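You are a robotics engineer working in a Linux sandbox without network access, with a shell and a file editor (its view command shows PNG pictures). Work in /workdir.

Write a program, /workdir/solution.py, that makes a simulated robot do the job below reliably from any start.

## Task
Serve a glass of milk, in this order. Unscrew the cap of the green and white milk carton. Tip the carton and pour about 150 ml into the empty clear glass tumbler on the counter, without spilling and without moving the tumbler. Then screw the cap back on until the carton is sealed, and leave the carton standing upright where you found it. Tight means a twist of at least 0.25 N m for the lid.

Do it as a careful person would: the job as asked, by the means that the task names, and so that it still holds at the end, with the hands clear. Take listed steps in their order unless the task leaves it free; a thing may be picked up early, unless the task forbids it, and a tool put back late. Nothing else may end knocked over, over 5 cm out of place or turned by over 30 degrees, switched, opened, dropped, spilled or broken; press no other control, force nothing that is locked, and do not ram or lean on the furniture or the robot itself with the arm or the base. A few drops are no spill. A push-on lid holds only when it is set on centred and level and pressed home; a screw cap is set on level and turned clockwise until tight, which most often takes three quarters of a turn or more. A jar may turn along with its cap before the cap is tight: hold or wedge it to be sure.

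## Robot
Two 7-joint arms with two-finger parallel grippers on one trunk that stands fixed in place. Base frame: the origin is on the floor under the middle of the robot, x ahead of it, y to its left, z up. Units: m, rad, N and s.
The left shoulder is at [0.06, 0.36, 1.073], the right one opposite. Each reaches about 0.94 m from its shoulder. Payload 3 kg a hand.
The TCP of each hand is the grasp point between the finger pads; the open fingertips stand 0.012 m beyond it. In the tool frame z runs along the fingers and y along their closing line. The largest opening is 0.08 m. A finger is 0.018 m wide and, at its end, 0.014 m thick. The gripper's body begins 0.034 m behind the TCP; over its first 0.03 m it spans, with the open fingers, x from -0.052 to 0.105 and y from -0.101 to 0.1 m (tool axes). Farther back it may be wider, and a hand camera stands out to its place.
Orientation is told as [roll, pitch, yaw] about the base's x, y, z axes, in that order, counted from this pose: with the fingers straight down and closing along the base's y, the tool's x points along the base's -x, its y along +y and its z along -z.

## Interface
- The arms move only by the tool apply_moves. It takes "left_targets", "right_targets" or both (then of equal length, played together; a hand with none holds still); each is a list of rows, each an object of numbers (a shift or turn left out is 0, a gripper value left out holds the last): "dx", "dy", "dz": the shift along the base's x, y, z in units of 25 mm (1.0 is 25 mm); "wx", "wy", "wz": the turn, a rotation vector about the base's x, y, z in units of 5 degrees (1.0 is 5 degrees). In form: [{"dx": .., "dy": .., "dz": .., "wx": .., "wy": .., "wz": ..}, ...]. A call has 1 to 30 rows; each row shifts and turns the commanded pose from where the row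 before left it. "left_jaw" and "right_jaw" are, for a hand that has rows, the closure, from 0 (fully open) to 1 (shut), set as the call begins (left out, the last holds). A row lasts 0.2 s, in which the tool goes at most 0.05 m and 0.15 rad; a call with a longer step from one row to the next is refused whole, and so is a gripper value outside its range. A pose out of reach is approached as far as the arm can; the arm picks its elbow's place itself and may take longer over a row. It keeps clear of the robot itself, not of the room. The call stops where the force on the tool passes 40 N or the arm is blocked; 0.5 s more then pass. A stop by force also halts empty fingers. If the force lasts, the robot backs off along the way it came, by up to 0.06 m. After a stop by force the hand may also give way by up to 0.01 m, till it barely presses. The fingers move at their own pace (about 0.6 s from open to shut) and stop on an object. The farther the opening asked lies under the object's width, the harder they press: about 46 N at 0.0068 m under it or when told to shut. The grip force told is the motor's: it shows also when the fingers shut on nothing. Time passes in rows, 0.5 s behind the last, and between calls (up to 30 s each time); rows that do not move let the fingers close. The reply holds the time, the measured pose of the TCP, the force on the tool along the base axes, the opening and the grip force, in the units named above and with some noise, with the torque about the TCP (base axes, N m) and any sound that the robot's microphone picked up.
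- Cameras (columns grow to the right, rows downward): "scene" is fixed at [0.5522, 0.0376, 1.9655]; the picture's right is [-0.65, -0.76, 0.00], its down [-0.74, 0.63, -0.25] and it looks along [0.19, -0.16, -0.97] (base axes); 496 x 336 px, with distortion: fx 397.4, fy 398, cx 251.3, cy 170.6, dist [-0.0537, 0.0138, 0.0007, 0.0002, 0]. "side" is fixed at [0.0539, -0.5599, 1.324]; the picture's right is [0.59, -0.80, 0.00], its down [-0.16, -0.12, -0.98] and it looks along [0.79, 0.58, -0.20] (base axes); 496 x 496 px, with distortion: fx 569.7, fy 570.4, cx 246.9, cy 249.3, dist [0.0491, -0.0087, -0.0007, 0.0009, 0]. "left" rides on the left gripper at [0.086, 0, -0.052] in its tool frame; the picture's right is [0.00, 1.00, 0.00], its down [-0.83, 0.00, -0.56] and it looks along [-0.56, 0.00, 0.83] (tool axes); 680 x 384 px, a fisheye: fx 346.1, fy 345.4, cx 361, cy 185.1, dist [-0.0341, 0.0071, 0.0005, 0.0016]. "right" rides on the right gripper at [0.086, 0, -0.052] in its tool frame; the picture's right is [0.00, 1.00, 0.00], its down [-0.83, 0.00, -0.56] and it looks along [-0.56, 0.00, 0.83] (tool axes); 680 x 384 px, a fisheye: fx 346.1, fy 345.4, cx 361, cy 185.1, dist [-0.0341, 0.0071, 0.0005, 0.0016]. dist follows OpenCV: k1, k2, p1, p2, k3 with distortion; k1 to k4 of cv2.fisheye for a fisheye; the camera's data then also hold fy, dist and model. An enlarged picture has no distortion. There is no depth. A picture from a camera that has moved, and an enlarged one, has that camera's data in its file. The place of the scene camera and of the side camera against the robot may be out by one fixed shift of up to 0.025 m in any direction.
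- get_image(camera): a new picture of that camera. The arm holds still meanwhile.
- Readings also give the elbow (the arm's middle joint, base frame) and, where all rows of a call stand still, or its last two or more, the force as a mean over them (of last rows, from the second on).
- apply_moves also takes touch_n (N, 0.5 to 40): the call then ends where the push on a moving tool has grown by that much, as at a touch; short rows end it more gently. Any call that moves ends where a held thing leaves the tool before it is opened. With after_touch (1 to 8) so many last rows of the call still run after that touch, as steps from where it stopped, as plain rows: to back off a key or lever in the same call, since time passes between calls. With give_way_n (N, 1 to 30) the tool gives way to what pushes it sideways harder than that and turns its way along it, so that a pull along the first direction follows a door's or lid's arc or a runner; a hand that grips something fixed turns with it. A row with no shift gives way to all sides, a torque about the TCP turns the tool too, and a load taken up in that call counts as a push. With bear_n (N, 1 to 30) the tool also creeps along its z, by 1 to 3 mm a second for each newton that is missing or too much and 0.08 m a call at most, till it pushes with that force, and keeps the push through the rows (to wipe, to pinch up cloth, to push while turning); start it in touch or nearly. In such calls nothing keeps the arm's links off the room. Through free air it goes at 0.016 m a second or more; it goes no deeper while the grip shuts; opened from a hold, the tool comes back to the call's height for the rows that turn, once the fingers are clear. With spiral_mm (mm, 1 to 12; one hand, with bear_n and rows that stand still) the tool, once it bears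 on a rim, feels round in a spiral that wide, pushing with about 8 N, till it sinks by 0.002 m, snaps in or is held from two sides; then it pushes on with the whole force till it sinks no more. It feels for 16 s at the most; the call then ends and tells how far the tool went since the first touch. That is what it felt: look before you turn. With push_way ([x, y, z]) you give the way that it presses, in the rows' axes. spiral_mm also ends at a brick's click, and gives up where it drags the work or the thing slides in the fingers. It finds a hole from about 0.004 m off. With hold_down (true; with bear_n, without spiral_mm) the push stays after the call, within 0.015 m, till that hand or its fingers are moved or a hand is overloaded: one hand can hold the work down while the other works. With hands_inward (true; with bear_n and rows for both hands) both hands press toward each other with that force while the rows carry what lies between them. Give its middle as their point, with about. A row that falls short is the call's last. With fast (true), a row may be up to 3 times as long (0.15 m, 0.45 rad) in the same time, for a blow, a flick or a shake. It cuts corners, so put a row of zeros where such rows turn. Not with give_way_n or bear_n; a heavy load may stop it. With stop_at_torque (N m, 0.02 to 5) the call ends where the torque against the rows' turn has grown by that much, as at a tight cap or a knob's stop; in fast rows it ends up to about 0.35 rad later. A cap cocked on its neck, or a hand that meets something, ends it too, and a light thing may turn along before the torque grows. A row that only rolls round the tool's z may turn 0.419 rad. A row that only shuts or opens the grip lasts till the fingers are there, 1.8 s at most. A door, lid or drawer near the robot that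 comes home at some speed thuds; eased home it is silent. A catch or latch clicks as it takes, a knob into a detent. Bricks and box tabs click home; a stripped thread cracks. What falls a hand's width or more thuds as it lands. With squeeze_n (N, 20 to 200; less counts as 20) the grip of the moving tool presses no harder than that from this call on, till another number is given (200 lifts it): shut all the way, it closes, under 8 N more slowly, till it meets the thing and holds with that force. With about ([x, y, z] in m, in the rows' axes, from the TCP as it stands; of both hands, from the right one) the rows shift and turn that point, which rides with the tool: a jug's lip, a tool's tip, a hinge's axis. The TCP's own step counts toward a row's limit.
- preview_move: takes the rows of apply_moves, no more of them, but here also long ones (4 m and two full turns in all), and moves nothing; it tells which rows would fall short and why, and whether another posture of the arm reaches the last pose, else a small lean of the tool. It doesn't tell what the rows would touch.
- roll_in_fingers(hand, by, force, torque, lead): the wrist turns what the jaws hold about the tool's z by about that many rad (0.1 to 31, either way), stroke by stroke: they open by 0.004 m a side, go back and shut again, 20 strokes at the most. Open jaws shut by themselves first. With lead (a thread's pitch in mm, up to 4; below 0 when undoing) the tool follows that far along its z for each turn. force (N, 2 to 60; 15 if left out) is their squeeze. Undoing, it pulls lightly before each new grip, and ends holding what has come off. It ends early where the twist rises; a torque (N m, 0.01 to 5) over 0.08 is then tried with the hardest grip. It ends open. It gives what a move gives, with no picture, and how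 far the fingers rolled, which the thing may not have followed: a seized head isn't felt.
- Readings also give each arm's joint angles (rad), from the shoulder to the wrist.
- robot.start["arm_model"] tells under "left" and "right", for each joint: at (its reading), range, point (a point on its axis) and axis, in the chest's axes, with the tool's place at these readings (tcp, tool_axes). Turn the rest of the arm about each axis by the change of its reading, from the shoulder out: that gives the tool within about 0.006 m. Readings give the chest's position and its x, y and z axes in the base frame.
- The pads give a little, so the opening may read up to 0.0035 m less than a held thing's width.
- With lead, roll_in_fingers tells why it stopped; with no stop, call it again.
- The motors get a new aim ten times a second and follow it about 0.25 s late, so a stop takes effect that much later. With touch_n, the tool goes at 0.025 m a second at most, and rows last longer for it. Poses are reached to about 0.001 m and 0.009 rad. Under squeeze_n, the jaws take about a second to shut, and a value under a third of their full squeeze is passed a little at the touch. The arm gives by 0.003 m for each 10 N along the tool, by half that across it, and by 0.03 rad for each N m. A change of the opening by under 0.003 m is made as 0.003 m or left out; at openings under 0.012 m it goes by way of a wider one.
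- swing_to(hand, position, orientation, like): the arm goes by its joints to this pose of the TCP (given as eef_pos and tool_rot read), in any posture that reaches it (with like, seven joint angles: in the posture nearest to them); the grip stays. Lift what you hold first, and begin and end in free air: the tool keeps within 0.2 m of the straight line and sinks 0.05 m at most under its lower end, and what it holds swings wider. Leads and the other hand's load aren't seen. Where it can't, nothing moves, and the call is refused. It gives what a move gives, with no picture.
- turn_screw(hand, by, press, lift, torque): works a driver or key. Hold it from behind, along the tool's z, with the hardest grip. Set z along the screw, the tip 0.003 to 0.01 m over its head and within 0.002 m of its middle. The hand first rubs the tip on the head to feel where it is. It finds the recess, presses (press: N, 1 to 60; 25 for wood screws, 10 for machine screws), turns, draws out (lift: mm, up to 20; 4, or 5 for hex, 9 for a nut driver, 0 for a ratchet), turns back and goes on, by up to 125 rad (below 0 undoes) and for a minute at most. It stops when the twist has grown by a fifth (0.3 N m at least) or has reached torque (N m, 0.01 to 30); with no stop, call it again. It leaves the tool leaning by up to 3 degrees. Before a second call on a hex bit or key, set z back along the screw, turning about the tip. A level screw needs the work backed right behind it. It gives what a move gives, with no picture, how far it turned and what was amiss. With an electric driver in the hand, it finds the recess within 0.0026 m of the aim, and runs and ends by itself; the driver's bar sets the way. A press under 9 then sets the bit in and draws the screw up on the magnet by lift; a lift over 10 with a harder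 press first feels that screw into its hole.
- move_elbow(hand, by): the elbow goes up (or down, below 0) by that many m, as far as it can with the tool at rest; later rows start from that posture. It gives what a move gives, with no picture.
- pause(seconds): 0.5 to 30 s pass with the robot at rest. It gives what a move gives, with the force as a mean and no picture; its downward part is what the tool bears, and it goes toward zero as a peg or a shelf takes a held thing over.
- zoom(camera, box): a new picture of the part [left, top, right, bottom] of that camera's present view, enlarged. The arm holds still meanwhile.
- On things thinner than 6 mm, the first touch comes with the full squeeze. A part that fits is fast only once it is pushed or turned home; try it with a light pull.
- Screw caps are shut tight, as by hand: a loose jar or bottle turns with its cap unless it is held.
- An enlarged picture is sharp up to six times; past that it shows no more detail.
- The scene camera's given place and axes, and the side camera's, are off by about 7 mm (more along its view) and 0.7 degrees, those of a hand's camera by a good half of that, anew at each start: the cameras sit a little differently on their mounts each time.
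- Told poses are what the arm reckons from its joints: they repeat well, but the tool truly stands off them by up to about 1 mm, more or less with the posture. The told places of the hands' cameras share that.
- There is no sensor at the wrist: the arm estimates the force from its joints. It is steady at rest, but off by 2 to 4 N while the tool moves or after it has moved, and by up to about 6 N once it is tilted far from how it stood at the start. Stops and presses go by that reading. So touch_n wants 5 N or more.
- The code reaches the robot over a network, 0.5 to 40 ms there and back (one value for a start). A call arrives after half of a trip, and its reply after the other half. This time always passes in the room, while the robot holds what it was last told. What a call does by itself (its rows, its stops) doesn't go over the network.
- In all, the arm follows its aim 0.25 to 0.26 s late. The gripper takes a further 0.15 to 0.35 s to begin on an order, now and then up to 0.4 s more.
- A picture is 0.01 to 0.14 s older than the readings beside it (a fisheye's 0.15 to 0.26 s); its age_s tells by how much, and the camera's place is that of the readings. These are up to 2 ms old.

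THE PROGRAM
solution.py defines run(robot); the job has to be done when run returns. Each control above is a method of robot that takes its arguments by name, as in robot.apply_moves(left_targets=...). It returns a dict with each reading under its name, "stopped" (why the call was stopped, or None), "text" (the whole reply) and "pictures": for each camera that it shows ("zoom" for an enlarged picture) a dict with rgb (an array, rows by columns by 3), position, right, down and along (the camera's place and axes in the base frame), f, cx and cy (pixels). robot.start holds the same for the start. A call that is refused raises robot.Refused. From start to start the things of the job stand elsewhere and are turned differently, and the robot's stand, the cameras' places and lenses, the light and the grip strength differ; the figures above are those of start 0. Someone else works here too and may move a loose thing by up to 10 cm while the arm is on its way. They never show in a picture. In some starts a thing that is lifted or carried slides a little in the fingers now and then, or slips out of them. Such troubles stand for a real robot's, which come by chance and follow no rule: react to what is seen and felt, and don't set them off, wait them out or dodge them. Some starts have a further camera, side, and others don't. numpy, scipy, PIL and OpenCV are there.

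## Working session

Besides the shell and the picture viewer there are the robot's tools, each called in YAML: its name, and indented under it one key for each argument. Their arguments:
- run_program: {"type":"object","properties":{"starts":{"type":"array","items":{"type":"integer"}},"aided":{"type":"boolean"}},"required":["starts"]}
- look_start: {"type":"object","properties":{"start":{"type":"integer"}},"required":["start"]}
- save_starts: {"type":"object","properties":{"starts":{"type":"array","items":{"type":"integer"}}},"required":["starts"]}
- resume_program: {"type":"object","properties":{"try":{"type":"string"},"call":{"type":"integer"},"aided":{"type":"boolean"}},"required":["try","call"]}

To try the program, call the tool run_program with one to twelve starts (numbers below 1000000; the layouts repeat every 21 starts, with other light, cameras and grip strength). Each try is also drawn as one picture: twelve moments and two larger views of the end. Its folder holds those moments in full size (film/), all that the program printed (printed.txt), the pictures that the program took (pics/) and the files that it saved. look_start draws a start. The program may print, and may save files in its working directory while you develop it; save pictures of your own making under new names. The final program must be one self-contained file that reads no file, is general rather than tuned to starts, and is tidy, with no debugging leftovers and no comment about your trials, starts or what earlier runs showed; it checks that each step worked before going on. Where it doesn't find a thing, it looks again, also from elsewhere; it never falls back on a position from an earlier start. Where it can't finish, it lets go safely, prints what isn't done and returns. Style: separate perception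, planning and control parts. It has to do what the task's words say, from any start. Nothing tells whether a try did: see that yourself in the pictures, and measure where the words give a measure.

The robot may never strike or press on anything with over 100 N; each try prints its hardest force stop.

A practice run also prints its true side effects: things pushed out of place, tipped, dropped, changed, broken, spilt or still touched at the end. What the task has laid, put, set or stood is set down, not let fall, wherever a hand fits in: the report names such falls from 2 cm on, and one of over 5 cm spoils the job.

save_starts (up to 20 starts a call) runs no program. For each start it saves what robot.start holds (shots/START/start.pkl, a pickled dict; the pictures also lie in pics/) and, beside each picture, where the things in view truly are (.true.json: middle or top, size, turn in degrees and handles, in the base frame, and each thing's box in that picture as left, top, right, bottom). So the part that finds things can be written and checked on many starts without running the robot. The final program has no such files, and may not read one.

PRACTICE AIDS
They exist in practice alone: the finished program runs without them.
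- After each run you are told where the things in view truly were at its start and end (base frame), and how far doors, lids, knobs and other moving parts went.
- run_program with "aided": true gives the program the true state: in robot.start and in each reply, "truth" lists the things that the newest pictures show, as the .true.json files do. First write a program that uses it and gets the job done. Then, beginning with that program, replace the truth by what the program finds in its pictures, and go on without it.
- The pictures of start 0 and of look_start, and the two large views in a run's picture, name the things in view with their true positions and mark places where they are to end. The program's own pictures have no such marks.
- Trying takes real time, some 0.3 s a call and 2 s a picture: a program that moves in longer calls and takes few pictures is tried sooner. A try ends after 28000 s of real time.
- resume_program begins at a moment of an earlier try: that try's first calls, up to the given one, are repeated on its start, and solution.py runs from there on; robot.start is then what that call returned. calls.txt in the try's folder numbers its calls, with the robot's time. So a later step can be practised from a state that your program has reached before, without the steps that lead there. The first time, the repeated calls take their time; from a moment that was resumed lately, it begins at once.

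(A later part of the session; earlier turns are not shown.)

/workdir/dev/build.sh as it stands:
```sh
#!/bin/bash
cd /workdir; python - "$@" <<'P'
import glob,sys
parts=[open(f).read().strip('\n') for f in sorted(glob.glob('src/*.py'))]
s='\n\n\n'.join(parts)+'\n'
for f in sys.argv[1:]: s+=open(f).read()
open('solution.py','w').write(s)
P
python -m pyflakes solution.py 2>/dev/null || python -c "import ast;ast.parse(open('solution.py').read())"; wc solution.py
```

```bash
cd /workdir; cp -r src src_bak_3; cat src/b_see.py
```

```text
# ----------------------------------------------------------------------------- perception

class View:
    """One picture with its camera; mount is the camera's shift and turn from its told place."""

    def __init__(self, picture, mount=np.zeros(6)):
        self.picture, self.mount = picture, mount
        self.rgb = np.asarray(picture["rgb"], np.float32)
        self.log = np.log(self.rgb + 12)
        self.grey = self.log.mean(2)
        axes = nearest_rotation(np.column_stack([picture["right"], picture["down"], picture["along"]]))
        self.position = np.asarray(picture["position"], float) + axes @ mount[:3]
        self.axes = axes @ turn(mount[3:])
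        self.focal = np.array([picture["f"], picture.get("fy", picture["f"])])
        self.centre = np.array([picture["cx"], picture["cy"]])
        self.dist = np.asarray(picture.get("dist", np.zeros(5)), float)
        self.fisheye = picture.get("model") == "fisheye"

    def project(self, points):
        x, y, z = np.moveaxis((points - self.position) @ self.axes, -1, 0)
        k = self.dist
        if self.fisheye:
            off = np.hypot(x, y) + 1e-12
            angle = np.arctan2(off, z)
            scale = angle * np.polyval([*k[3::-1], 1], angle ** 2) / off
            flat = x * scale, y * scale
        else:
            x, y = x / np.maximum(z, 1e-6), y / np.maximum(z, 1e-6)
            r2 = np.minimum(x * x + y * y, 2.0)
            scale = np.polyval([k[4], k[1], k[0], 1], r2)
            flat = (x * scale + 2 * k[2] * x * y + k[3] * (r2 + 2 * x * x),
                    y * scale + 2 * k[3] * x * y + k[2] * (r2 + 2 * y * y))
        return np.stack(flat, -1) * self.focal + self.centre

    def shows(self, pixels):
        inside = np.all((pixels > 2) & (pixels < np.array(self.grey.shape[::-1]) - 3), -1)
        return inside & (np.linalg.norm((pixels - self.centre) / self.focal, axis=-1) < 0.97)

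    def sample(self, image, points):
        """Values of one of this view's images at a table of points, and where they are in sight."""
        pixels = self.project(points).astype(np.float32)
        return cv2.remap(image, pixels, None, cv2.INTER_LINEAR), self.shows(pixels)


def level_grid(low, high, z, step):
    """Points of a level plane: rows go along x and columns along y."""
    x, y = np.meshgrid(np.arange(low[0], high[0], step), np.arange(low[1], high[1], step), indexing="ij")
    return np.stack([x, y, np.full_like(x, z)], -1)


def blur(image, sigma):
    return cv2.GaussianBlur(image, (0, 0), sigma)


def summit(scores):
    """Row and column of the highest score, to a fraction of a step; None if it is on the border."""
    row, column = np.unravel_index(np.argmax(scores), scores.shape)
    if not (0 < row < scores.shape[0] - 1 and 0 < column < scores.shape[1] - 1):
        return None
    lines = scores[row - 1:row + 2, column], scores[row, column - 1:column + 2]
    return np.array([row, column]) + [(a - c) / (2 * (a - 2 * b + c) - 1e-12) for a, b, c in lines]


def counter_pattern(view, grid):
    flat, seen = view.sample(view.grey, grid)
    return blur(flat, 0.7) - blur(flat, 6), seen


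def pattern_matches(views, reach):
    """Rows (view, view, place in the one, place in the other) of spots of the counter's pattern."""
    step, half = 0.0015, 14
    grid = level_grid(*WORKTOP, COUNTER_Z, step)
    patterns, seen = zip(*(counter_pattern(view, grid) for view in views))
    wide = half + int(reach / step)
    matches = []
    for row, column in itertools.product(*(range(wide, size - wide, 2 * half) for size in grid.shape[:2])):
        patch, window = (np.s_[row - k:row + k + 1, column - k:column + k + 1] for k in (half, wide))
        for a, b in itertools.combinations([k for k in range(len(views)) if seen[k][window].all()], 2):
            scores = cv2.matchTemplate(patterns[b][window], patterns[a][patch], cv2.TM_CCOEFF_NORMED)
            best = summit(scores)
            if best is not None and scores.max() > 0.75:
                place = grid[row, column]
                matches.append((a, b, place, place + step * np.append(best - wide + half, 0)))
    return matches


def calibrate(pictures):
    """Mounts of the hand cameras that make their pictures of the counter agree.

    pictures lists (hand, picture).  Returns the mounts, the corrected views and the spots that agree;
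    None if too little of the counter is seen.
    """
    count = len(pictures)
    spread = np.concatenate([np.tile([0.003] * 3 + [0.006] * 3, 2), np.tile([0.0005] * 3 + [0.001] * 3, count)])
    owner = np.kron(np.hstack([np.eye(2)[[HANDS.index(hand) for hand, _ in pictures]], np.eye(count)]), np.eye(6))
    owner = owner.reshape(count, 6, -1)
    errors = np.zeros(len(spread))
    corrected = lambda: [View(picture, part @ errors) for (_, picture), part in zip(pictures, owner)]

    def sensitivity(view, place):
        ray = place - view.position
        onto_counter = (np.eye(3) - np.outer(ray / ray[2], UP))[:2]
        return onto_counter @ np.hstack([view.axes, np.cross(view.axes.T, ray).T])

    for reach, scales in ((0.020, (0.008, 0.004, 0.002, 0.001, 0.001)), (0.006, (0.001, 0.0007, 0.0005, 0.0005))):
        views = corrected()
        matches = pattern_matches(views, reach)
        if len(matches) < 50:
            return None
        slope = np.array([sensitivity(views[a], p) @ owner[a] - sensitivity(views[b], q) @ owner[b]
                          for a, b, p, q in matches])
        wanted = np.array([(q - p)[:2] for _, _, p, q in matches]) + slope @ errors
        for scale in scales:
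            miss = np.linalg.norm(slope @ errors - wanted, axis=1)
            weight = np.repeat(1 / (scale ** 2 * (1 + (miss / scale) ** 2) ** 2), 2) / 4
            rows = slope.reshape(-1, len(errors))
            errors = np.linalg.solve(rows.T * weight @ rows + np.diag(spread ** -2), rows.T * weight @ wanted.ravel())
    spots = np.array([match[2] for match, off in zip(matches, miss) if off < 0.001])
    return dict(zip(HANDS, errors[:12].reshape(2, 6))), corrected(), spots


def edge_offsets(view, pixels, reach, thin):
    """For each stretch of an outline: its normal, how far along it an edge lies (px), and how clear that is."""
    along = unit(np.gradient(pixels, axis=1))
    normal = np.stack([-along[..., 1], along[..., 0]], -1)
    offsets = np.arange(-int(2 * reach) - 6, int(2 * reach) + 7) / 2
    places = (pixels[:, :, None] + offsets[:, None] * normal[:, :, None]).astype(np.float32)
    colours = cv2.remap(view.rgb, places.reshape(-1, len(offsets), 2), None, cv2.INTER_LINEAR,
                        borderMode=cv2.BORDER_REPLICATE)
    profile = colours.reshape(places.shape[:3] + (3,)).mean(1)
    change = np.linalg.norm(ndimage.gaussian_filter1d(profile, 2.0, axis=1, order=1 + thin), axis=2)
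    change *= (5 + 10 * thin) / (np.linalg.norm(ndimage.gaussian_filter1d(profile, 4.0, axis=1), axis=2) + 40)
    best = np.argmax((change * np.exp(-0.5 * (offsets / reach) ** 2))[:, 5:-5], 1) + 5
    rows = np.arange(len(best))
    for _ in range(2):
        best += np.argmax([change[rows, best + k] for k in (-1, 0, 1)], 0) - 1
    a, b, c = (change[rows, best + k] for k in (-1, 0, 1))
    peak = (b >= a) & (b >= c)
    return normal, offsets[best] + peak * (a - c) / (4 * (a - 2 * b + c) - 1e-9), peak * b / (b + 0.1)


def fit_outline(views, outline, guess, spread, reaches, thin=False):
    """Parameters that lay an outline onto the edges (or thin lines) in the views, and how well they do.

    outline(parameters, view) gives stretches of points and which of them face the camera.
    spread is the uncertainty of the guess and reaches are the distances (m) searched in turn.
    """
    guess, spread = np.array(guess, float), np.array(spread, float)
    change = np.zeros(len(guess))
    for reach in reaches:
        slopes, offsets, clear, scales = [], [], [], []
        for view in views:
            points, facing = outline(guess + change * spread, view)
            pixels = view.project(points)
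            keep = facing & view.shows(pixels).all(1)
            if not keep.any():
                continue
            scale = max(reach * view.focal[0] / np.linalg.norm(points[keep].mean((0, 1)) - view.position), 1.5)
            normal, offset, clearness = edge_offsets(view, pixels[keep], scale, thin)
            moved = [view.project(outline(guess + (change + nudge) * spread, view)[0][keep])
                     for nudge in 0.01 * np.eye(len(guess))]
            slopes.append(np.sum((moved - pixels[keep]) * normal, -1).mean(-1).T / 0.01)
            offsets.append(offset)
            clear.append(clearness)
            scales.append(np.full(len(offset), scale))
        if not slopes:
            return guess, 0.0
        slope, offset, clearness, scale = map(np.concatenate, (slopes, offsets, clear, scales))
        wanted = offset + slope @ change
        for tolerance in (scale, scale / 2, scale / 2, scale / 3, scale / 3):
            weight = clearness / (tolerance ** 2 * (1 + ((slope @ change - wanted) / tolerance) ** 2) ** 2)
            change = np.linalg.solve(slope.T * weight @ slope + np.eye(len(guess)), slope.T * weight @ wanted)
    return guess + change * spread, np.mean(clearness * (np.abs(slope @ change - wanted) < scale / 2))


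def stretches(start, end, count):
    share = (np.arange(count)[:, None] + np.linspace(0.1, 0.9, 6)) / count
    return start + share[..., None] * (end - start)


def arcs(centre, radius, count):
    return circle(centre, radius, 6 * count).reshape(count, 6, 3)


def carton_outline(parameters, view):
    """Edges of a carton that stands at x, y and yaw."""
    x, y, yaw = parameters
    half, rounding, top = CARTON_SIDE / 2, CARTON_ROUNDING, CARTON_HEIGHT
    foot, parts, facing = np.array([x, y, COUNTER_Z]), [], []
    normals = heading(yaw + np.pi / 2 * np.arange(4))
    lit = normals @ (view.position - foot) > half
    above = view.position[2] > COUNTER_Z + top + 0.05
    for k, (normal, across) in enumerate(zip(normals, np.roll(normals, -1, 0))):
        corner = foot + (half - rounding) * (normal + across)
        aside = unit(np.cross(UP, corner - view.position))
        corner = corner + rounding * aside * np.sign(aside @ (normal + across))
        side = stretches(foot + half * normal - 0.027 * across, foot + half * normal + 0.027 * across, 3)
        parts += [stretches(corner + 0.01 * UP, corner + 0.2 * UP, 8), side + top * UP, side]
        facing += [lit[k] != lit[(k + 1) % 4]] * 8 + [above and not lit[k]] * 3 + [lit[k]] * 3
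    return np.concatenate(parts), np.array(facing)


def greenness(view):
    return np.clip((view.log[..., 1] - np.maximum(view.log[..., 0], view.log[..., 2]) - 0.08) / 0.15, 0, 1)


def find_carton(views):
    """x, y and yaw of the standing carton, from its green square top and then its edges; and the fit's quality."""
    step = 0.003
    grid = level_grid(*WORKTOP, COUNTER_Z + CARTON_HEIGHT, step)
    green, seen = map(np.array, zip(*(view.sample(greenness(view), grid) for view in views)))
    share = ((green * seen).sum(0) / np.maximum(seen.sum(0), len(views) / 4)).astype(np.float32) ** 2
    local = level_grid((-20 * step,) * 2, (20.5 * step,) * 2, 0, step)
    yaws, scores = np.radians(np.arange(-45, 45, 5)), []
    for yaw in yaws:
        out = np.abs(local @ heading([yaw, yaw + np.pi / 2]).T).max(-1) - CARTON_SIDE / 2
        inside, around = out < 0, (out > 0) & (out < 0.012)
        scores.append(cv2.filter2D(share, -1, inside / inside.sum() - around / around.sum()))
    k, row, column = np.unravel_index(np.argmax(scores), np.shape(scores))
    away = unit(grid[row, column, :2] - np.mean([view.position[:2] for view in views], 0))
    fits = [fit_outline(views, carton_outline, [*(grid[row, column, :2] + depth * away), yaws[k]], (0.015, 0.015, 0.15),
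                        (0.008, 0.008, 0.005, 0.003, 0.002)) for depth in (0, 0.012, 0.024, 0.036, 0.048)]
    return max(fits, key=lambda fit: fit[1])


def carton_corners(foot, yaw):
    ring = foot + CARTON_SIDE / np.sqrt(2) * heading(yaw + np.pi / 4 + np.pi / 2 * np.arange(4))
    return np.vstack([ring, ring + CARTON_HEIGHT * UP])


def carton_seen_at(view, foot, yaw):
    """Whether a near view shows the carton standing at that place."""
    place, quality = fit_outline([view], carton_outline, [*foot[:2], yaw], (0.005, 0.005, 0.05),
                                 (0.006, 0.004, 0.002, 0.0012))
    return quality > 0.3 and np.linalg.norm(place[:2] - foot[:2]) < 0.007


def carton_unmoved(before, now, foot):
    """Whether two pictures of a fixed camera show the green top of the carton at the same place."""
    top = foot + CARTON_HEIGHT * UP
    scale, middle = before.focal[0] / np.linalg.norm(top - before.position), tuple(before.project(top))
    size, reach = int(0.13 * scale), 4
    patch = cv2.getRectSubPix(greenness(before), (size, size), middle)
    window = cv2.getRectSubPix(greenness(now), (size + 2 * reach, size + 2 * reach), middle)
    scores = cv2.matchTemplate(window, patch, cv2.TM_CCOEFF_NORMED)
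    best = summit(scores)
    return best is not None and scores.max() > 0.75 and np.linalg.norm(best - reach) < 0.003 * scale


def find_edge(views, spots):
    """x of the counter's front: where the bright band ends that lies just ahead of its pattern."""
    front = np.percentile(spots[:, 0], 5)
    grid = level_grid((front - 0.06, -0.3), (front + 0.04, 0.3), COUNTER_Z, 0.002)
    flat, seen = map(np.hstack, zip(*(view.sample(view.grey, grid) for view in views)))
    slope = np.gradient(flat, axis=0)[:, seen.all(0)]
    return grid[np.argmin(np.median(slope, 1)), 0, 0] - EDGE_BAND


def open_view(view, hidden):
    """1 where the picture is not covered by the body that has these corners."""
    mask = np.ones(view.grey.shape, np.float32)
    if hidden is not None:
        cv2.fillConvexPoly(mask, cv2.convexHull(view.project(hidden).astype(np.int32)), 0)
    return mask


def rim_scores(views, grid, hidden):
    """For each point of a grid at the height of the glass's rim: how well thin lines ring it."""
    step = grid[1, 0, 0] - grid[0, 0, 0]
    half = int(RIM_RADIUS / step) + 3
    x, y = np.mgrid[-half:half + 1, -half:half + 1] * step
    ring = np.exp(-0.5 * ((np.hypot(x, y) - RIM_RADIUS) / 0.0012) ** 2)
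    ring, double = ring / ring.sum(), 2 * np.arctan2(y, x)
    lines, cover = 0, 0
    for view in views:
        flat, seen = view.sample(view.grey, grid)
        seen = seen * view.sample(open_view(view, hidden), grid)[0]
        xx, xy, yy = (ndimage.gaussian_filter(flat, 0.0014 / step, order=order) for order in ((2, 0), (1, 1), (0, 2)))
        line = np.array([xx - yy, 2 * xy]) * np.sign(xx + yy)
        lines, cover = lines + seen * line / np.sqrt(np.sum(line ** 2, 0) + 0.03 ** 2), cover + seen
    around = lambda image, weights: cv2.filter2D(image, -1, weights, borderType=cv2.BORDER_CONSTANT)
    return ((around(lines[0], ring * np.cos(double)) + around(lines[1], ring * np.sin(double)))
            / np.sqrt(len(views) * (around(cover, ring) + 0.1 * len(views))))


def rim_outline(parameters, view):
    return arcs([*parameters, COUNTER_Z + RIM_HEIGHT], RIM_RADIUS, 16), np.ones(16, bool)


def find_glass(views, hidden):
    """Middle of the glass's foot, and by what factor its rim outdoes the next best ring."""
    grid = level_grid(*WORKTOP, COUNTER_Z + RIM_HEIGHT, 0.0015)
    scores = rim_scores(views, grid, hidden)
    best = grid.reshape(-1, 3)[scores.argmax()]
    rival = scores[np.linalg.norm(grid - best, axis=-1) > 0.025].max()
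    place, _ = fit_outline(views, rim_outline, best[:2], (0.004, 0.004), (0.004, 0.003, 0.002), thin=True)
    return np.append(place, COUNTER_Z), scores.max() / max(rival, 1e-3)


def glass_seen_at(views, foot):
    """Whether near views show the rim of the glass over that foot, about as well as any ring around."""
    grid = level_grid(foot[:2] - 0.15, foot[:2] + 0.15, COUNTER_Z + RIM_HEIGHT, 0.0015)
    scores = rim_scores(views, grid, None)
    return scores[np.linalg.norm(grid[..., :2] - foot[:2], axis=-1) < 0.009].max() > 0.7 * scores.max()


def find_rim(view, glass):
    """The foot of the glass as one near view has it, from its rim; and the fit's quality."""
    def outline(foot, _):
        return arcs(foot + RIM_HEIGHT * UP, RIM_RADIUS, 16), np.ones(16, bool)
    return fit_outline([view], outline, glass, (0.002, 0.002, 0.003), (0.004, 0.003, 0.002), thin=True)


def slid(points, slide):
    """Tool-frame points of the carton after a slide: up, forward, a turn about the closing line, and aside."""
    up, forward, angle, aside = np.moveaxis(np.asarray(slide, float), -1, 0)[..., None]
    x, y, z = np.atleast_2d(points).T
    cos, sin = np.cos(angle), np.sin(angle)
    return np.stack([x * cos + z * sin + up, y + aside, z * cos - x * sin + forward], -1)


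class GripWatch:
    """Follows how the carton slides in the fingers, by the print on the face that the holder's camera sees."""

    BLURS = (8.0, 3.0, 1.2)
    SCALE = np.array([0.001, 0.001, 0.015, 0.0005])

    def __init__(self, view, grasp, neck):
        self.first, self.grasp, self.slide, self.marks = view, grasp, np.zeros(4), None
        share = np.random.default_rng(0).random((30000, 3))
        self.face = neck - [NECK_HEIGHT - 0.16, 0.031, CARTON_SIDE / 2] + share * [0.058, 0.062, 0]
        self.learn(view.picture)

    def learn(self, picture):
        """Takes the marks of the print from a picture that shows the carton at its present slide."""
        view, places = self.first, in_base(self.grasp, slid(self.face, self.slide))[None]
        sound = view.shows(view.project(places))[0] & (np.linalg.norm(places[0] - view.position, axis=1) > 0.026)
        self.marks = []
        for sigma in self.BLURS:
            values = view.sample(self._ink(View(picture), sigma), places)[0][0]
            bold = np.abs(values) > np.percentile(np.abs(values[sound]), 70)
            keep = np.flatnonzero(sound & bold)[:int(6000 / sigma)]
            self.marks.append((self.face[keep], values[keep]))

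    @staticmethod
    def _ink(view, sigma):
        paper = view.rgb.min(2)
        return blur(paper, sigma) - blur(paper, 3 * sigma)

    def _likeness(self, ink, marks, slides):
        points, values = marks
        places = slid(points, np.atleast_2d(slides)) @ pose_axes(self.grasp).T + self.grasp[:3]
        now, seen = self.first.sample(ink, places)
        now = now * seen
        return now @ values / np.sqrt(np.sum(now ** 2, 1) * (values @ values) + 1e-9)

    def _refine(self, levels, slide):
        """The slide that matches best near a guess, and its likeness, through ever sharper levels."""
        for ink, marks, sigma in levels:
            simplex = slide / self.SCALE + np.vstack([np.zeros(4), np.eye(4)]) * sigma / 8
            fit = optimize.minimize(lambda p: -self._likeness(ink, marks, p * self.SCALE)[0], simplex[0],
                                    method="Nelder-Mead", options=dict(initial_simplex=simplex, xatol=0.03, fatol=1e-3))
            slide = fit.x * self.SCALE
        return slide, -fit.fun

    def update(self, picture):
        """Measures the slide in a new picture, and returns how well the print matches (0 to 1)."""
        levels = [(self._ink(View(picture), sigma), marks, sigma) for marks, sigma in zip(self.marks, self.BLURS)]
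        fits = [self._refine(levels[-1:], self.slide)]
        if fits[0][1] < 0.85:
            steps = np.array(list(itertools.product(np.arange(-12, 3, 1.5), (-2, 0, 2), np.arange(-6, 7, 1.5), [0])))
            tried = self.slide + steps * self.SCALE
            far = tried[np.argmax(self._likeness(*levels[0][:2], tried))]
            fits += [self._refine(levels[1:], self.slide), self._refine(levels, self.slide), self._refine(levels, far)]
        self.slide, likeness = max(fits, key=lambda fit: fit[1])
        return likeness


def facing_arc(centre, radius, view, first, last, count):
    """Stretches of a level circle, between two angles (degrees) counted from the side that faces the camera."""
    line = view.position - centre
    angles = np.arctan2(line[1], line[0]) + np.radians(np.linspace(first, last, 6 * count))
    return (centre + radius * heading(angles)).reshape(count, 6, 3)


def find_spout(views, guess, capped):
    """Middle of the top of the upright carton's neck, from the white flange on the green top; and the fit's quality."""
    def outline(neck, view):
        inner = (facing_arc(neck - CAP_SKIRT * UP, CAP_RADIUS, view, -65, 65, 5) if capped
                 else facing_arc(neck, NECK_RADIUS, view, 125, 235, 5))
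        points = np.concatenate([facing_arc(neck - FLANGE_DROP * UP, FLANGE_RADIUS, view, -100, 100, 10), inner])
        return points, np.ones(len(points), bool)

    shifts = level_grid((-0.015, -0.015), (0.015, 0.015), 0, 0.00075).reshape(-1, 3)
    contrast = 0
    for view, (margin, sign) in itertools.product(views, ((0.0012, 1), (-0.0012, -1))):
        ring = facing_arc(guess - FLANGE_DROP * UP, FLANGE_RADIUS + margin, view, -100, 100, 6).reshape(-1, 3)
        green, seen = view.sample(greenness(view), ring + shifts[:, None])
        contrast = contrast + sign * (green * seen).mean(1)
    rough = guess + shifts[contrast.argmax()]
    return fit_outline(views, outline, rough, (0.002, 0.002, 0.001), (0.0012, 0.001, 0.0007))


def find_cap(view, guess, reach):
    """Middle of the foot of the cap that lies on the counter within reach of guess; None if it is not seen."""
    step = 0.0007
    grid = level_grid(guess[:2] - reach - 0.03, guess[:2] + reach + 0.03, COUNTER_Z + CAP_HEIGHT / 2, step)
    green, seen = view.sample(greenness(view), grid)
    ray = guess + CAP_HEIGHT / 2 * UP - view.position
    lean, along = CAP_HEIGHT / 2 * np.hypot(*ray[:2]) / abs(ray[2]), unit(ray * [1, 1, 0])
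    local = level_grid((-40 * step,) * 2, (40.5 * step,) * 2, 0, step)
    out = np.linalg.norm(local - np.clip(local @ along, -lean, lean)[..., None] * along, axis=-1) - CAP_RADIUS
    inside, around = (out > -0.004) & (out < 0), (out > 0) & (out < 0.004)
    scores = cv2.filter2D(np.sqrt(green) * seen, -1, inside / inside.sum() - around / around.sum(),
                          borderType=cv2.BORDER_CONSTANT)
    best = summit(scores)
    if best is not None and scores.max() > 0.4:
        return np.append(grid[0, 0, :2] + best * step, COUNTER_Z)


def milk_radius(height):
    """Inner radius of the tumbler at a height over its foot."""
    return 0.0336 + 0.049 * height


class LevelGauge:
    """Reads the milk in the glass from a camera that stands still, against a picture of the empty glass.

    The surface draws a line at the same height on the near and on the far wall.
    """

    STEP = 0.0005
    HEIGHTS = np.arange(0.002, 0.082, STEP)
    VOLUMES = GLASS_ML_PER_M * (HEIGHTS - GLASS_FLOOR)
    CLEAR = 0.35

    def __init__(self, empty, glass):
        foot = find_rim(empty, glass)[0]
        self.walls = [np.array([facing_arc(foot + h * UP, milk_radius(h), empty, *span, 10).reshape(-1, 3)
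                                for h in self.HEIGHTS]) for span in ((-55, 55), (125, 235))]
        self.empty, self.before = empty, self._steps(empty)

    def _steps(self, view):
        """Change of colour with height, in ten strips of either wall."""
        colours = np.array([view.sample(view.log, wall)[0] for wall in self.walls])
        strips = colours.reshape(2, len(self.HEIGHTS), 10, 6, 3).mean(3)
        return 4 * ndimage.gaussian_filter1d(strips, 1.6, axis=1, order=1, mode="nearest")

    def read(self, picture, most):
        """The milk (ml) up to the most that is possible, and how clear its lines are (0 to 1)."""
        steps = self._steps(View({**self.empty.picture, "rgb": picture["rgb"]}, self.empty.mount))
        new = np.minimum(np.linalg.norm(steps, axis=-1), np.linalg.norm(steps - self.before, axis=-1))
        new = np.maximum(new - 0.01, 0) / (new + 0.08)
        rows, strips = np.arange(len(self.HEIGHTS))[:, None], np.arange(10)
        lines = [np.broadcast_arrays(rows + slant * (strips - 4.5), strips) for slant in np.arange(-0.8, 0.81, 0.2)]
        near, far = (np.max([ndimage.map_coordinates(wall, line, order=1).mean(1) for line in lines], 0)
                     for wall in new)
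        score = (near + ndimage.maximum_filter1d(far, 9)) / 2
        best = np.argmax(score * (self.VOLUMES > 6) * (self.VOLUMES < most))
        return self.VOLUMES[best], score[best]
```

```bash
cd /workdir; cat src/c_plan.py
```

```text
# ----------------------------------------------------------------------------- planning

GRIP_HEIGHTS = (0.140, 0.153)   # the higher one passes over the glass
GRIP_SHORT = 0.005          # the TCP stays this far short of the carton's axis
CARRY_LIFT = 0.020
STAND_OFF = 0.130
FULL_TILT = np.radians(105)
HOVER = 0.050               # the helper looks at neck or cap with its TCP this far above
CAP_GRIP = 0.0135           # from the cap's rim up to the TCP that holds it
CRAMPED = 6.0               # cost from which on the carton is first moved to a better place
BLOCKED = 100.0             # cost of a path that cannot be taken

# Place of the left hand's camera, and yaw, pitch and spin (degrees) of its tool; the right hand mirrors them.
SURVEY_EYES = ((0.47, 0.25, 1.33, -25, 20, 0), (0.58, 0.28, 1.31, -55, 8, 0), (0.54, 0.06, 1.30, 15, 15, 0),
               (0.70, 0.00, 1.36, -15, 55, 180), (0.72, 0.26, 1.36, 0, 52, 180))

# Balls (tool-frame centre and radius) that wrap the hand, and points on the held carton.
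HAND_BALLS = np.array(
    [(x, y, z, 0.020) for x in (-0.012, 0.012) for y in (-0.085, -0.045, 0, 0.045, 0.085) for z in (-0.056, -0.09)]
    + [(0.086, 0, -0.054, 0.022), (0.06, 0, -0.085, 0.014)]
    + [(-0.038, y, z, 0.014) for y in (-0.01, 0.01) for z in (-0.055, -0.08)]
    + [(0, side * y, z, radius) for side in (-1, 1)
       for y, z, radius in ((0.06, -0.13, 0.03), (0.047, 0, 0.012), (0.055, -0.025, 0.014))])
CARTON_FROM_NECK = np.array(
    [(h - NECK_HEIGHT, a * CARTON_SIDE / 2, b * CARTON_SIDE / 2)
     for h in np.linspace(0, SHOULDER_HEIGHT + 0.003, 9) for a in (-1, 0, 1) for b in (-1, 0, 1) if a or b])


def angle_about(axis, u, v):
    u, v = (w - np.multiply.outer(w @ axis, axis) for w in (u, v))
    return np.arctan2(np.cross(u, v) @ axis, np.sum(u * v, -1))


def two_turns(outer, inner, start, end, branch):
    """Angles about two axes at right angles that take start to end; nan where there are none."""
    a, b = end @ outer, start @ inner
    rest = np.sum(start * start, -1) - a ** 2 - b ** 2
    middle = (np.multiply.outer(a, outer) + np.multiply.outer(b, inner)
              + np.multiply.outer(branch * np.sqrt(np.where(rest > 0, rest, np.nan)), np.cross(outer, inner)))
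    return angle_about(outer, middle, end), angle_about(inner, start, middle)


class ArmModel:
    """Kinematics of one arm, for batches of postures, with balls that wrap its links."""

    def __init__(self, model, chest):
        self.home = np.array(model["at"])
        self.low, self.high = np.array(model["range"]).T
        self.point = np.array(model["point"]) + chest
        self.axis = unit(np.array(model["axis"]))
        self.tcp = np.array(model["tcp"]) + chest
        self.axes = nearest_rotation(np.array(model["tool_axes"]).T)
        self.cross = np.cross(np.eye(3), self.axis[:, None, :])
        self.ball_link, self.ball_centre, self.ball_radius = map(np.array, zip(*self._link_balls()))

    def _link_balls(self):
        shoulder, upper, elbow, wrist = self.point[1:5]
        fore = self.axis[4] * np.sign(self.axis[4] @ (wrist - elbow))
        hinge, tool = self.axis[5], self.axes[:, 2]
        offset = self.tcp - wrist - tool * (tool @ (self.tcp - wrist))
        return ([(2, shoulder + t * (upper - shoulder), 0.07) for t in (0.5, 1.0)]
                + [(3, elbow + t * self.axis[3], 0.07) for t in (-0.05, 0.05)]
                + [(4, wrist - t * fore, 0.062) for t in (0.31, 0.25, 0.2)]
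                + [(4, wrist - t * fore + 0.08 * hinge, 0.04) for t in (0.17, 0.12, 0.07)]
                + [(4, wrist + t * hinge, 0.058) for t in (0.035, 0.075)]
                + [(5, wrist, 0.058), (5, wrist + offset / 2 - 0.02 * tool, 0.052)]
                + [(5, wrist + offset + t * tool, 0.052) for t in (-0.035, 0.0, 0.035)]
                + [(6, self.tcp - 0.13 * tool, 0.052)])

    def _turns(self, joint, angle):
        k = self.cross[joint]
        return np.eye(3) + np.sin(angle)[:, None, None] * k + (1 - np.cos(angle))[:, None, None] * (k @ k)

    def _frames(self, q):
        turned, moved, frames = np.eye(3), 0.0, []
        for joint, point in enumerate(self.point):
            own = self._turns(joint, q[:, joint] - self.home[joint])
            moved = moved + (turned @ (point - own @ point)[..., None])[..., 0]
            turned = turned @ own
            frames.append((turned, moved))
        return (np.stack(part, 1) for part in zip(*frames))

    def balls(self, q):
        turned, moved = self._frames(q.reshape(-1, 7))
        centres = np.einsum("nkij,kj->nki", turned[:, self.ball_link], self.ball_centre) + moved[:, self.ball_link]
        return centres.reshape(q.shape[:-1] + (-1, 3))

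    def freedom(self, q):
        """How far (rad) a posture is from the joint limits and from the stretched elbow."""
        return np.minimum(np.minimum(q - self.low, self.high - q).min(-1), q[..., 3] - 0.5)

    def postures(self, pose, count=60):
        """Postures that reach a pose, in closed form for a sweep of the last joint."""
        last = np.tile(np.linspace(self.low[6], self.high[6], count), 4) - self.home[6]
        wrist_branch, shoulder_branch = np.repeat([[1, 1, -1, -1], [1, -1, 1, -1]], count, axis=1)
        shoulder, elbow, wrist, axis = self.point[0], self.point[3], self.point[4], self.axis
        back = lambda m: m.transpose(0, 2, 1)
        whole = pose_axes(pose) @ self.axes.T
        six = whole @ back(self._turns(6, last))
        wrist_now = pose[:3] + whole @ (self.point[6] - self.tcp) + six @ (wrist - self.point[6])
        u, v = wrist - elbow, shoulder - elbow
        cosine = (u @ u + v @ v - np.sum((wrist_now - shoulder) ** 2, 1)) / (2 * np.sqrt((u @ u) * (v @ v)))
        bend = angle_about(axis[3], u, v)
        t4 = bend - np.sign(bend) * np.arccos(np.where(np.abs(cosine) < 1, cosine, np.nan))
        t5, t6 = two_turns(axis[4], axis[5], np.einsum("nji,nj->ni", six, shoulder - wrist_now),
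                           back(self._turns(3, t4)) @ v - u, wrist_branch)
        three = six @ back(self._turns(3, t4) @ self._turns(4, t5) @ self._turns(5, t6))
        t1, t2 = two_turns(axis[0], axis[1], axis[2], three @ axis[2], shoulder_branch)
        t3 = angle_about(axis[2], axis[3], back(self._turns(0, t1) @ self._turns(1, t2)) @ three @ axis[3])
        q = (np.column_stack([t1, t2, t3, t4, t5, t6, last]) + self.home - self.low) % (2 * np.pi) + self.low
        return q[np.all(q <= self.high, 1) & (np.abs(q[:, 0]) < 1.8)]

    def follow(self, q, poses):
        """Postures along paths with the least joint motion, as the arm itself takes them, and their freedom."""
        q = np.broadcast_to(q, (len(poses), 7)).copy()
        axes, path, freedom = pose_axes(poses), [], []
        for k in range(poses.shape[1]):
            for _ in range(4):
                turned, moved = self._frames(q)
                tcp = turned[:, 6] @ self.tcp + moved[:, 6]
                miss = np.hstack([poses[:, k, :3] - tcp, 0.3 * turn_between(turned[:, 6] @ self.axes, axes[:, k])])
                axis = np.einsum("nkij,kj->nki", turned, self.axis)
                lever = tcp[:, None] - np.einsum("nkij,kj->nki", turned, self.point) - moved
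                jac = np.concatenate([np.cross(axis, lever), 0.3 * axis], 2)
                step = (jac @ np.linalg.solve(jac.transpose(0, 2, 1) @ jac + 1e-4 * np.eye(6), miss[..., None]))[..., 0]
                q = q + np.clip(step, -0.4, 0.4)
            path.append(q)
            freedom.append(np.where(np.linalg.norm(miss, axis=1) < 0.002, self.freedom(q), -1.0))
        return np.stack(path, 1), np.min(freedom, 0)


@dataclass
class Scene:
    edge: float             # x of the counter's front
    carton: np.ndarray      # middle of its foot
    carton_yaw: float
    glass: np.ndarray       # middle of its foot
    bare: np.ndarray        # spots where the counter itself was seen


def corner_gap(a, b):
    return np.hypot(np.maximum(a, 0), np.maximum(b, 0)) + np.minimum(np.maximum(a, b), 0)


def room_gaps(scene, points, radius, carton_stands=False):
    """Least gap of each path to the room, and to the edge of the counter's free strip."""
    x, z = points[..., 0], points[..., 2]
    gaps = [corner_gap(scene.edge - x, z - COUNTER_Z),
            corner_gap(scene.edge + APPLIANCE_DEPTH - x, z - APPLIANCE_TOP) + 0.008]
    standing = [(scene.glass, GLASS_RADIUS, GLASS_HEIGHT)] + carton_stands * [(scene.carton, 0.05, CAP_TOP)]
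    for foot, width, height in standing:
        gaps.append(corner_gap(np.hypot(x - foot[0], points[..., 1] - foot[1]) - width, z - foot[2] - height))
    least = lambda gap: (gap - radius).reshape(len(points), -1).min(1)
    return least(np.min(gaps, 0)), least(corner_gap(scene.edge + FREE_DEPTH - x, z - APPLIANCE_TOP))


def body_balls(arm, q, poses):
    centres = np.concatenate([arm.balls(q), in_base(poses, HAND_BALLS[:, :3])], -2)
    return centres, np.concatenate([arm.ball_radius, HAND_BALLS[:, 3]])


def gap_between(centres, radius, other_centres, other_radius):
    """Least gap of each path's balls to one fixed set of balls."""
    a, b = centres.reshape(len(centres), -1, 3), other_centres.reshape(-1, 3)
    apart = np.sqrt(np.maximum(np.sum(a * a, -1)[..., None] + np.sum(b * b, -1) - 2 * a @ b.T, 0))
    return (np.min(apart - np.resize(other_radius, len(b)), -1) - np.resize(radius, a.shape[1])).min(1)


def path_cost(freedom, gap, strip_gap, wanted_gap=0.025):
    """Zero for a roomy path; it grows as joints near their limits and gaps get narrow."""
    return (3 * (np.maximum(0.5 - freedom, 0) / 0.5) ** 2 + 2 * (np.maximum(wanted_gap - gap, 0) / wanted_gap) ** 2
            + 20 * np.maximum(0.02 - strip_gap, 0) + BLOCKED * ((freedom < 0.05) | (gap < 0.004)))


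def rate_path(arm, scene, q, poses, neck=None, wanted_gap=0.025):
    path, freedom = arm.follow(q, poses)
    gap, strip = room_gaps(scene, *body_balls(arm, path, poses))
    if neck is not None:
        gap, strip = np.minimum((gap, strip), room_gaps(scene, in_base(poses, neck + CARTON_FROM_NECK), 0.0))
    return path, path_cost(freedom, gap, strip, wanted_gap)


def travel(waypoints):
    legs = np.diff(waypoints, axis=-2)
    return (np.linalg.norm(legs[..., :3], axis=-1) + 0.15 * np.abs(legs[..., 3:]).sum(-1)).sum(-1)


def level_pose(position, yaw, tilt=0.0):
    """Fingers level and along yaw, the camera above them; tilt rolls the hand to its right."""
    return np.array([*position, yaw, np.pi / 2, np.pi + tilt])


def grasp_pose(carton, yaw, neck):
    """The grasp that puts the carton's neck at that place in the tool frame."""
    return level_pose(carton + (NECK_HEIGHT - neck[0]) * UP - neck[2] * heading(yaw), yaw)


def reach_poses(grasp, scene):
    """The way to a grasp: ready above the counter's front, stand-off, grasp."""
    stand_off = shifted(grasp, -STAND_OFF * heading(grasp[3]))
    ready = shifted(stand_off, 0.16 * UP - 0.03 * heading(grasp[3]))
    ready[0] = min(ready[0], scene.edge - 0.06)
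    return np.array([ready, stand_off, grasp])


def eye_pose(target, yaw, elevation, distance):
    """The pose whose camera looks at target from that distance and elevation, facing along yaw."""
    pose = np.array([0, 0, 0, yaw, np.pi / 2 - elevation - EYE_LEAN, 0])
    eye = target + distance * (np.sin(elevation) * UP - np.cos(elevation) * heading(yaw))
    return shifted(pose, eye - pose_axes(pose) @ EYE_IN_TOOL)


def rest_pose(hand):
    return np.array([0.42, 0.42 * SIDE[hand], 1.32, -0.3 * SIDE[hand], 0, 0])


def down_pose(position, yaw):
    return np.array([*position, yaw, 0.0, 0.0])


def survey_poses(hand):
    """Three slanting and two steep views of the counter, all above anything that stands on it."""
    poses = []
    for x, y, z, *angles in SURVEY_EYES:
        pose = np.array([0, 0, 0, *np.radians(angles) * [SIDE[hand], 1, SIDE[hand]]])
        poses.append(shifted(pose, [x, SIDE[hand] * y, z] - pose_axes(pose) @ EYE_IN_TOOL))
    return poses


def tilt_holding(volume):
    """The tilt at which the carton holds just that many ml."""
    tilts, inner = np.radians(np.arange(100, 20, -0.25)), CARTON_SIDE - 0.002
    along = NECK_HEIGHT - np.linspace(0, SHOULDER_HEIGHT, 200)
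    depth = np.clip(inner / 2 - NECK_RADIUS + along / np.tan(tilts)[:, None], 0, inner)
    return np.interp(volume, 1e6 * inner * SHOULDER_HEIGHT * depth.mean(1), tilts)


def pour_pose(hand, glass, yaw, tilt, neck):
    """The holder's pose at one tilt: the lip over the glass, as low as hand and carton allow."""
    side, cos, sin = SIDE[hand], np.cos(tilt), np.sin(tilt)
    pose = level_pose(np.zeros(3), yaw, side * tilt)
    short = 0.013 + 0.075 * max(0.0, 1 - tilt / np.radians(55))
    lip = pose_axes(pose) @ (neck + [0, side * NECK_RADIUS, 0])
    flank = CARTON_SIDE / 2 - NECK_RADIUS
    height = max(NECK_HEIGHT * cos + flank * sin + 0.02,
                 (neck[0] + 0.032) * cos + (0.104 - NECK_RADIUS) * sin + 0.014,
                 GLASS_HEIGHT + 0.014 + (flank + (GLASS_RADIUS - 0.013) * max(cos, 0)) / max(sin, 0.8))
    return shifted(pose, glass + height * UP - short * heading(yaw - side * np.pi / 2) - lip)


def free_places(scene, ys, depth):
    """Those places along the counter's front where its pattern was seen to be bare."""
    places = np.array([[scene.edge + depth, y, COUNTER_Z] for y in ys])
    return places[np.linalg.norm(places[:, None] - scene.bare, axis=2).min(1) < 0.05]


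def parking_places(scene, helper):
    places = free_places(scene, SIDE[helper] * np.arange(0.16, 0.49, 0.04), 0.05)
    return places[np.linalg.norm(places - scene.carton, axis=1) > 0.09]


@dataclass
class Pouring:
    yaw: float
    approach: np.ndarray    # holder: from the work pose to the side of the glass
    watch: np.ndarray       # helper: from its rest pose to the pose that it watches from
    cost: float


@dataclass
class Plan:
    """A way to take the carton and carry it, either to the work pose or to another place on the counter."""
    holder: str
    neck: np.ndarray        # top of the carton's neck in the holder's tool frame
    ready_posture: np.ndarray
    reach: np.ndarray       # ready, stand-off, grasp
    carry: np.ndarray       # lifted, two corners, end
    end_posture: np.ndarray     # at the work pose, or at the ready pose of the other place
    cost: float
    cap_yaw: float = 0.0    # of the helper over the neck
    leave: np.ndarray = None    # like reach, at the other place


class Planner:
    """Picks the hands and their paths by playing candidates through the arm models."""

    def __init__(self, start):
        chest = np.array(start["chest position"])
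        self.arms = {hand: ArmModel(start["arm_model"][hand], chest) for hand in HANDS}
        self.rest = {hand: arm.follow(arm.home, between([[*arm.tcp, 0, 0, 0], rest_pose(hand)], 8)[None])[0][0, -1]
                     for hand, arm in self.arms.items()}

    def plan(self, scene, holders):
        """How to serve from where the carton stands or, if that is cramped, how to move it first; or None."""
        direct = self.serving(scene, holders)
        return direct if direct and direct.cost < CRAMPED else self.staging(scene, holders) or direct

    def serving(self, scene, holders):
        """The best plan in which one of these hands holds the carton all through the job, or None."""
        best, bound = None, BLOCKED
        for holder, grasp, neck in self._grasps(scene, holders):
            works = [level_pose([0.58, SIDE[holder] * y, grasp[2] + CARRY_LIFT], grasp[3] + swing)
                     for y in (0.06, -0.02, -0.10) for swing in (-0.5, 0.0, 0.5)]
            for plan in self._holds(holder, scene, grasp, neck, works)[:8]:
                if plan.cost < bound - 0.5:
                    plan.cap_yaw, cost = self._capping(plan)
                    plan.cost += cost
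                if plan.cost < bound - 0.5:
                    plan.cost += self.cap_route(plan, scene, parking_places(scene, OTHER[holder]), plan.end_posture)[1]
                if plan.cost < bound - 0.2:
                    plan.cost += self.pouring(holder, scene, plan.carry[-1], plan.end_posture, neck).cost
                    if plan.cost < bound:
                        best, bound = plan, plan.cost
        return best

    def staging(self, scene, holders):
        """The best plan that stands the carton where it is easy to serve from, or None."""
        places = [place for place in free_places(scene, np.arange(-0.1, 0.21, 0.1), 0.07)
                  if np.linalg.norm(place - scene.glass) > 0.15 and np.linalg.norm(place - scene.carton) > 0.005]
        best, bound = None, BLOCKED
        for foot, yaw in itertools.product(places, (0.5, -0.3)):
            spin = wrapped(yaw - scene.carton_yaw, np.pi / 2)
            move = self._moving(scene, foot, [spin, spin - np.copysign(np.pi / 2, spin)])
            if move and move.cost < bound - 1.5:
                plan = self.serving(replace(scene, carton=foot, carton_yaw=yaw), holders)
                if plan and move.cost + plan.cost < bound:
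                    best, bound = move, move.cost + plan.cost
        return best

    def homing(self, scene, foot, yaw):
        """The best plan that stands the carton at that foot and yaw, or None: the way from there, played backward."""
        way = self._moving(replace(scene, carton=foot, carton_yaw=yaw), scene.carton, [scene.carton_yaw - yaw])
        if way:
            return replace(way, ready_posture=way.end_posture, reach=way.leave, carry=way.carry[::-1], leave=way.reach)

    def _moving(self, scene, foot, spins):
        """The best plan that stands the carton at that foot, turned by one of the spins; None if there is none."""
        plans = []
        for holder, grasp, neck in self._grasps(scene, HANDS):
            ends = [grasp_pose(foot + CARRY_LIFT * UP, grasp[3] + spin, neck) for spin in spins]
            for plan in self._holds(holder, scene, grasp, neck, ends):
                plan.leave = reach_poses(shifted(plan.carry[-1], -CARRY_LIFT * UP), scene)
                poses = between([plan.carry[-1], *plan.leave[::-1]], 4)
                path, cost = rate_path(self.arms[holder], scene, plan.end_posture, poses[None])
                plans.append(replace(plan, end_posture=path[0, -1], cost=plan.cost + cost[0]))
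        return min((plan for plan in plans if plan.cost < BLOCKED), key=lambda plan: plan.cost, default=None)

    @staticmethod
    def _grasps(scene, holders):
        yaws = wrapped(scene.carton_yaw, np.pi / 2) + np.pi / 2 * np.array([0, -1, 1])
        for height, holder, yaw in itertools.product(GRIP_HEIGHTS, holders, yaws[np.abs(yaws) < np.radians(80)]):
            neck = np.array([NECK_HEIGHT - height, 0.0, GRIP_SHORT])
            yield holder, grasp_pose(scene.carton, yaw, neck), neck

    def _holds(self, hand, scene, grasp, neck, ends):
        """Plans that carry the carton from the grasp to one of the end poses, the best first."""
        arm = self.arms[hand]
        q = arm.postures(grasp)
        q = q[arm.freedom(q) > 0.05]
        if not len(q):
            return []
        q = q[np.argsort(-arm.freedom(q))][::1 + len(q) // 16]
        reach = reach_poses(grasp, scene)
        poses = np.vstack([grasp, between(reach[::-1], 4)])
        backward, cost = rate_path(arm, scene, q, np.broadcast_to(poses, (len(q),) + poses.shape))
        cost += 50 * (grasp[2] - COUNTER_Z - GRIP_HEIGHTS[0])
        chosen, plans = [], []
        for k in np.argsort(cost):
            if cost[k] < BLOCKED and len(chosen) < 3 and all(np.linalg.norm(q[k] - other) > 1.0 for other in chosen):
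                chosen.append(q[k])
                routes = np.concatenate([self._carries(grasp, end) for end in ends])
                path, total = rate_path(arm, scene, q[k], between(routes, 3), neck, CARRY_LIFT)
                total += cost[k] + 0.5 * travel(routes) + 4 * (routes[:, 0, 2] - grasp[2] - CARRY_LIFT)
                plans += [Plan(hand, neck, backward[k, -1], reach, routes[n], path[n, -1], total[n])
                          for group in np.split(np.arange(len(routes)), len(ends))
                          for n in [group[total[group].argmin()]] if total[n] < BLOCKED]
        return sorted(plans, key=lambda plan: plan.cost)

    @staticmethod
    def _carries(grasp, end):
        """Ways from just over the grasp to an end pose: straight, round the glass, or over it."""
        routes = []
        for lift, dodge in [(0.0, dodge) for dodge in (0.0, -0.05, 0.05, -0.10, 0.10)] + [(GLASS_HEIGHT, 0.0)]:
            lifted = shifted(grasp, (CARRY_LIFT + lift) * UP)
            front = np.array([end[0], lifted[1] + dodge, lifted[2], *(lifted[3:] + end[3:]) / 2])
            routes.append([lifted, shifted(lifted, [-0.02, dodge, 0]), front, end])
        return np.array(routes)

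    def way_back(self, plan, scene, pose, q):
        """The holder's waypoints from a pose to just over the place where it took the carton."""
        routes = self._carries(plan.reach[2], pose)[:, ::-1]
        routes = np.concatenate([routes, routes[:1, [0, 0, 0, 3]]])
        cost = rate_path(self.arms[plan.holder], scene, q, between(routes, 4), plan.neck, CARRY_LIFT)[1]
        return routes[np.argmin(cost + 0.5 * travel(routes) + 4 * routes[:, -1, 2]), 1:]

    def _capping(self, plan):
        """The best yaw for the helper over the neck, and its cost."""
        helper = OTHER[plan.holder]
        arm, holder = self.arms[helper], self.arms[plan.holder]
        neck = in_base(plan.carry[-1], plan.neck)[0]
        line = neck - arm.point[0]
        yaws = np.arctan2(line[1], line[0]) - SIDE[helper] * np.array([0.0, 0.4, 0.8])
        routes = np.array([[rest_pose(helper), down_pose(neck + 0.08 * UP, yaw), down_pose(neck, yaw)] for yaw in yaws])
        poses = between(routes, 4)
        path, freedom = arm.follow(self.rest[helper], poses)
        apart = gap_between(*body_balls(arm, path, poses), holder.balls(plan.end_posture), holder.ball_radius)
        cost = path_cost(freedom, apart, 1.0, 0.04)
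        return yaws[cost.argmin()], cost.min()

    def cap_route(self, plan, scene, places, holder_q):
        """The helper's way from beside the held carton to just over the best of these places, and its cost.

        It runs low over the counter and ends with a quarter turn.
        """
        if not len(places):
            return None, BLOCKED
        hand = OTHER[plan.holder]
        arm, side, work = self.arms[hand], SIDE[hand], plan.carry[-1]
        high, low = in_base(work, plan.neck)[0, 2] + HOVER, COUNTER_Z + CAP_GRIP + CARRY_LIFT
        routes = np.array([[rest_pose(hand), down_pose([0.58, y, high], yaw), down_pose([0.60, y, low], yaw),
                            down_pose([*place[:2], low], yaw), down_pose([*place[:2], low], turned)]
                           for place in places for y in (0.33 * side, 0.44 * side)
                           for yaw, turned in side * np.radians([(-45, 45), (45, -45), (0, -90)])])
        poses = between(routes, 5)
        path, cost = rate_path(arm, scene, self.rest[hand], poses, wanted_gap=CARRY_LIFT)
        helper = body_balls(arm, path, poses)
        apart = np.minimum(gap_between(*helper, *body_balls(self.arms[plan.holder], holder_q, work)),
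                           gap_between(*helper, in_base(work, plan.neck + CARTON_FROM_NECK), 0.005))
        cost = cost + path_cost(1.0, apart, 1.0, 0.04) + 0.5 * travel(routes[:, 1:])
        return routes[cost.argmin(), 1:], cost.min()

    def pouring(self, hand, scene, work, q, neck):
        """The best way to pour from the work pose, and the helper's way to watch it."""
        arm = self.arms[hand]
        yaws = np.radians(np.arange(-60, 61, 10))
        routes = []
        for yaw in yaws:
            tilting = [pour_pose(hand, scene.glass, yaw, tilt, neck) for tilt in np.linspace(0, FULL_TILT, 8)]
            routes.append([work, [work[0], *tilting[0][1:]], *tilting])
        routes = np.array(routes)
        poses = np.concatenate([between(routes[:, :3], 4), routes[:, 3:]], 1)
        path, cost = rate_path(arm, scene, q, poses, neck, 0.012)
        cost = cost + 0.5 * travel(routes[:, :3])
        best = Pouring(0.0, routes[0, :3], routes[0, :3], np.inf)
        for k in np.argsort(cost)[:3]:
            if cost[k] < min(best.cost, BLOCKED):
                watch, watch_cost = self._watching(OTHER[hand], scene, arm, path[k], poses[k], neck)
                if cost[k] + watch_cost < best.cost:
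                    best = Pouring(yaws[k], routes[k, :3], watch, cost[k] + watch_cost)
        return best

    def _watching(self, helper, scene, holder, holder_path, holder_poses, neck):
        arm, target = self.arms[helper], scene.glass + 0.07 * UP
        views = np.array([eye_pose(target, -SIDE[helper] * np.radians(yaw), np.radians(21), distance)
                          for yaw in (35, 50, 65, 80, 95, 110) for distance in (0.25, 0.31, 0.37)])
        routes = np.array([[rest_pose(helper), shifted(view, 0.12 * UP - 0.05 * heading(view[3])), view]
                           for view in views])
        poses = between(routes, 4)
        path, cost = rate_path(arm, scene, self.rest[helper], poses, wanted_gap=0.04)
        centres, radius = body_balls(holder, holder_path, holder_poses)
        load = in_base(holder_poses, neck + CARTON_FROM_NECK[-8:])
        watching = body_balls(arm, path[:, -1], views)
        apart = np.minimum(gap_between(*watching, centres, radius), gap_between(*watching, load, 0.012))
        eyes = in_base(views, EYE_IN_TOOL)[:, 0]
        marks = circle(scene.glass + 0.05 * UP, 0.025, 6)
        sight = eyes[:, None, None] + np.linspace(0.1, 0.9, 12)[:, None, None] * (marks - eyes[:, None])[:, None]
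        hidden = np.maximum(0.01 - gap_between(sight, 0.0, centres[-4:], radius), 0)
        cost = (cost + path_cost(1.0, apart - 0.015, 1.0, 0.03) + 150 * hidden
                + 3 * (np.linalg.norm(eyes - target, axis=1) - 0.25))
        return routes[cost.argmin()], cost.min()
```

```bash
cd /workdir; dev/build.sh; cp solution.py /tmp/solution_c32.py; awk 'length>120' solution.py | wc -l; grep -n -i -E "truth|pickle|open\(['\"]|debug|TODO|start [0-9]" solution.py; grep -n "print(" solution.py
```

```text
 1659  9826 82564 solution.py
0
1219:            print("Not done: pour the milk.")
1222:        print(f"The glass holds about {self.milk:.0f} ml.")
1231:                print(f"An attempt to {words} was broken off: {trouble}.")
1236:        print(f"Not done: {words}.")
1633:            print("Too much milk was poured.")
```

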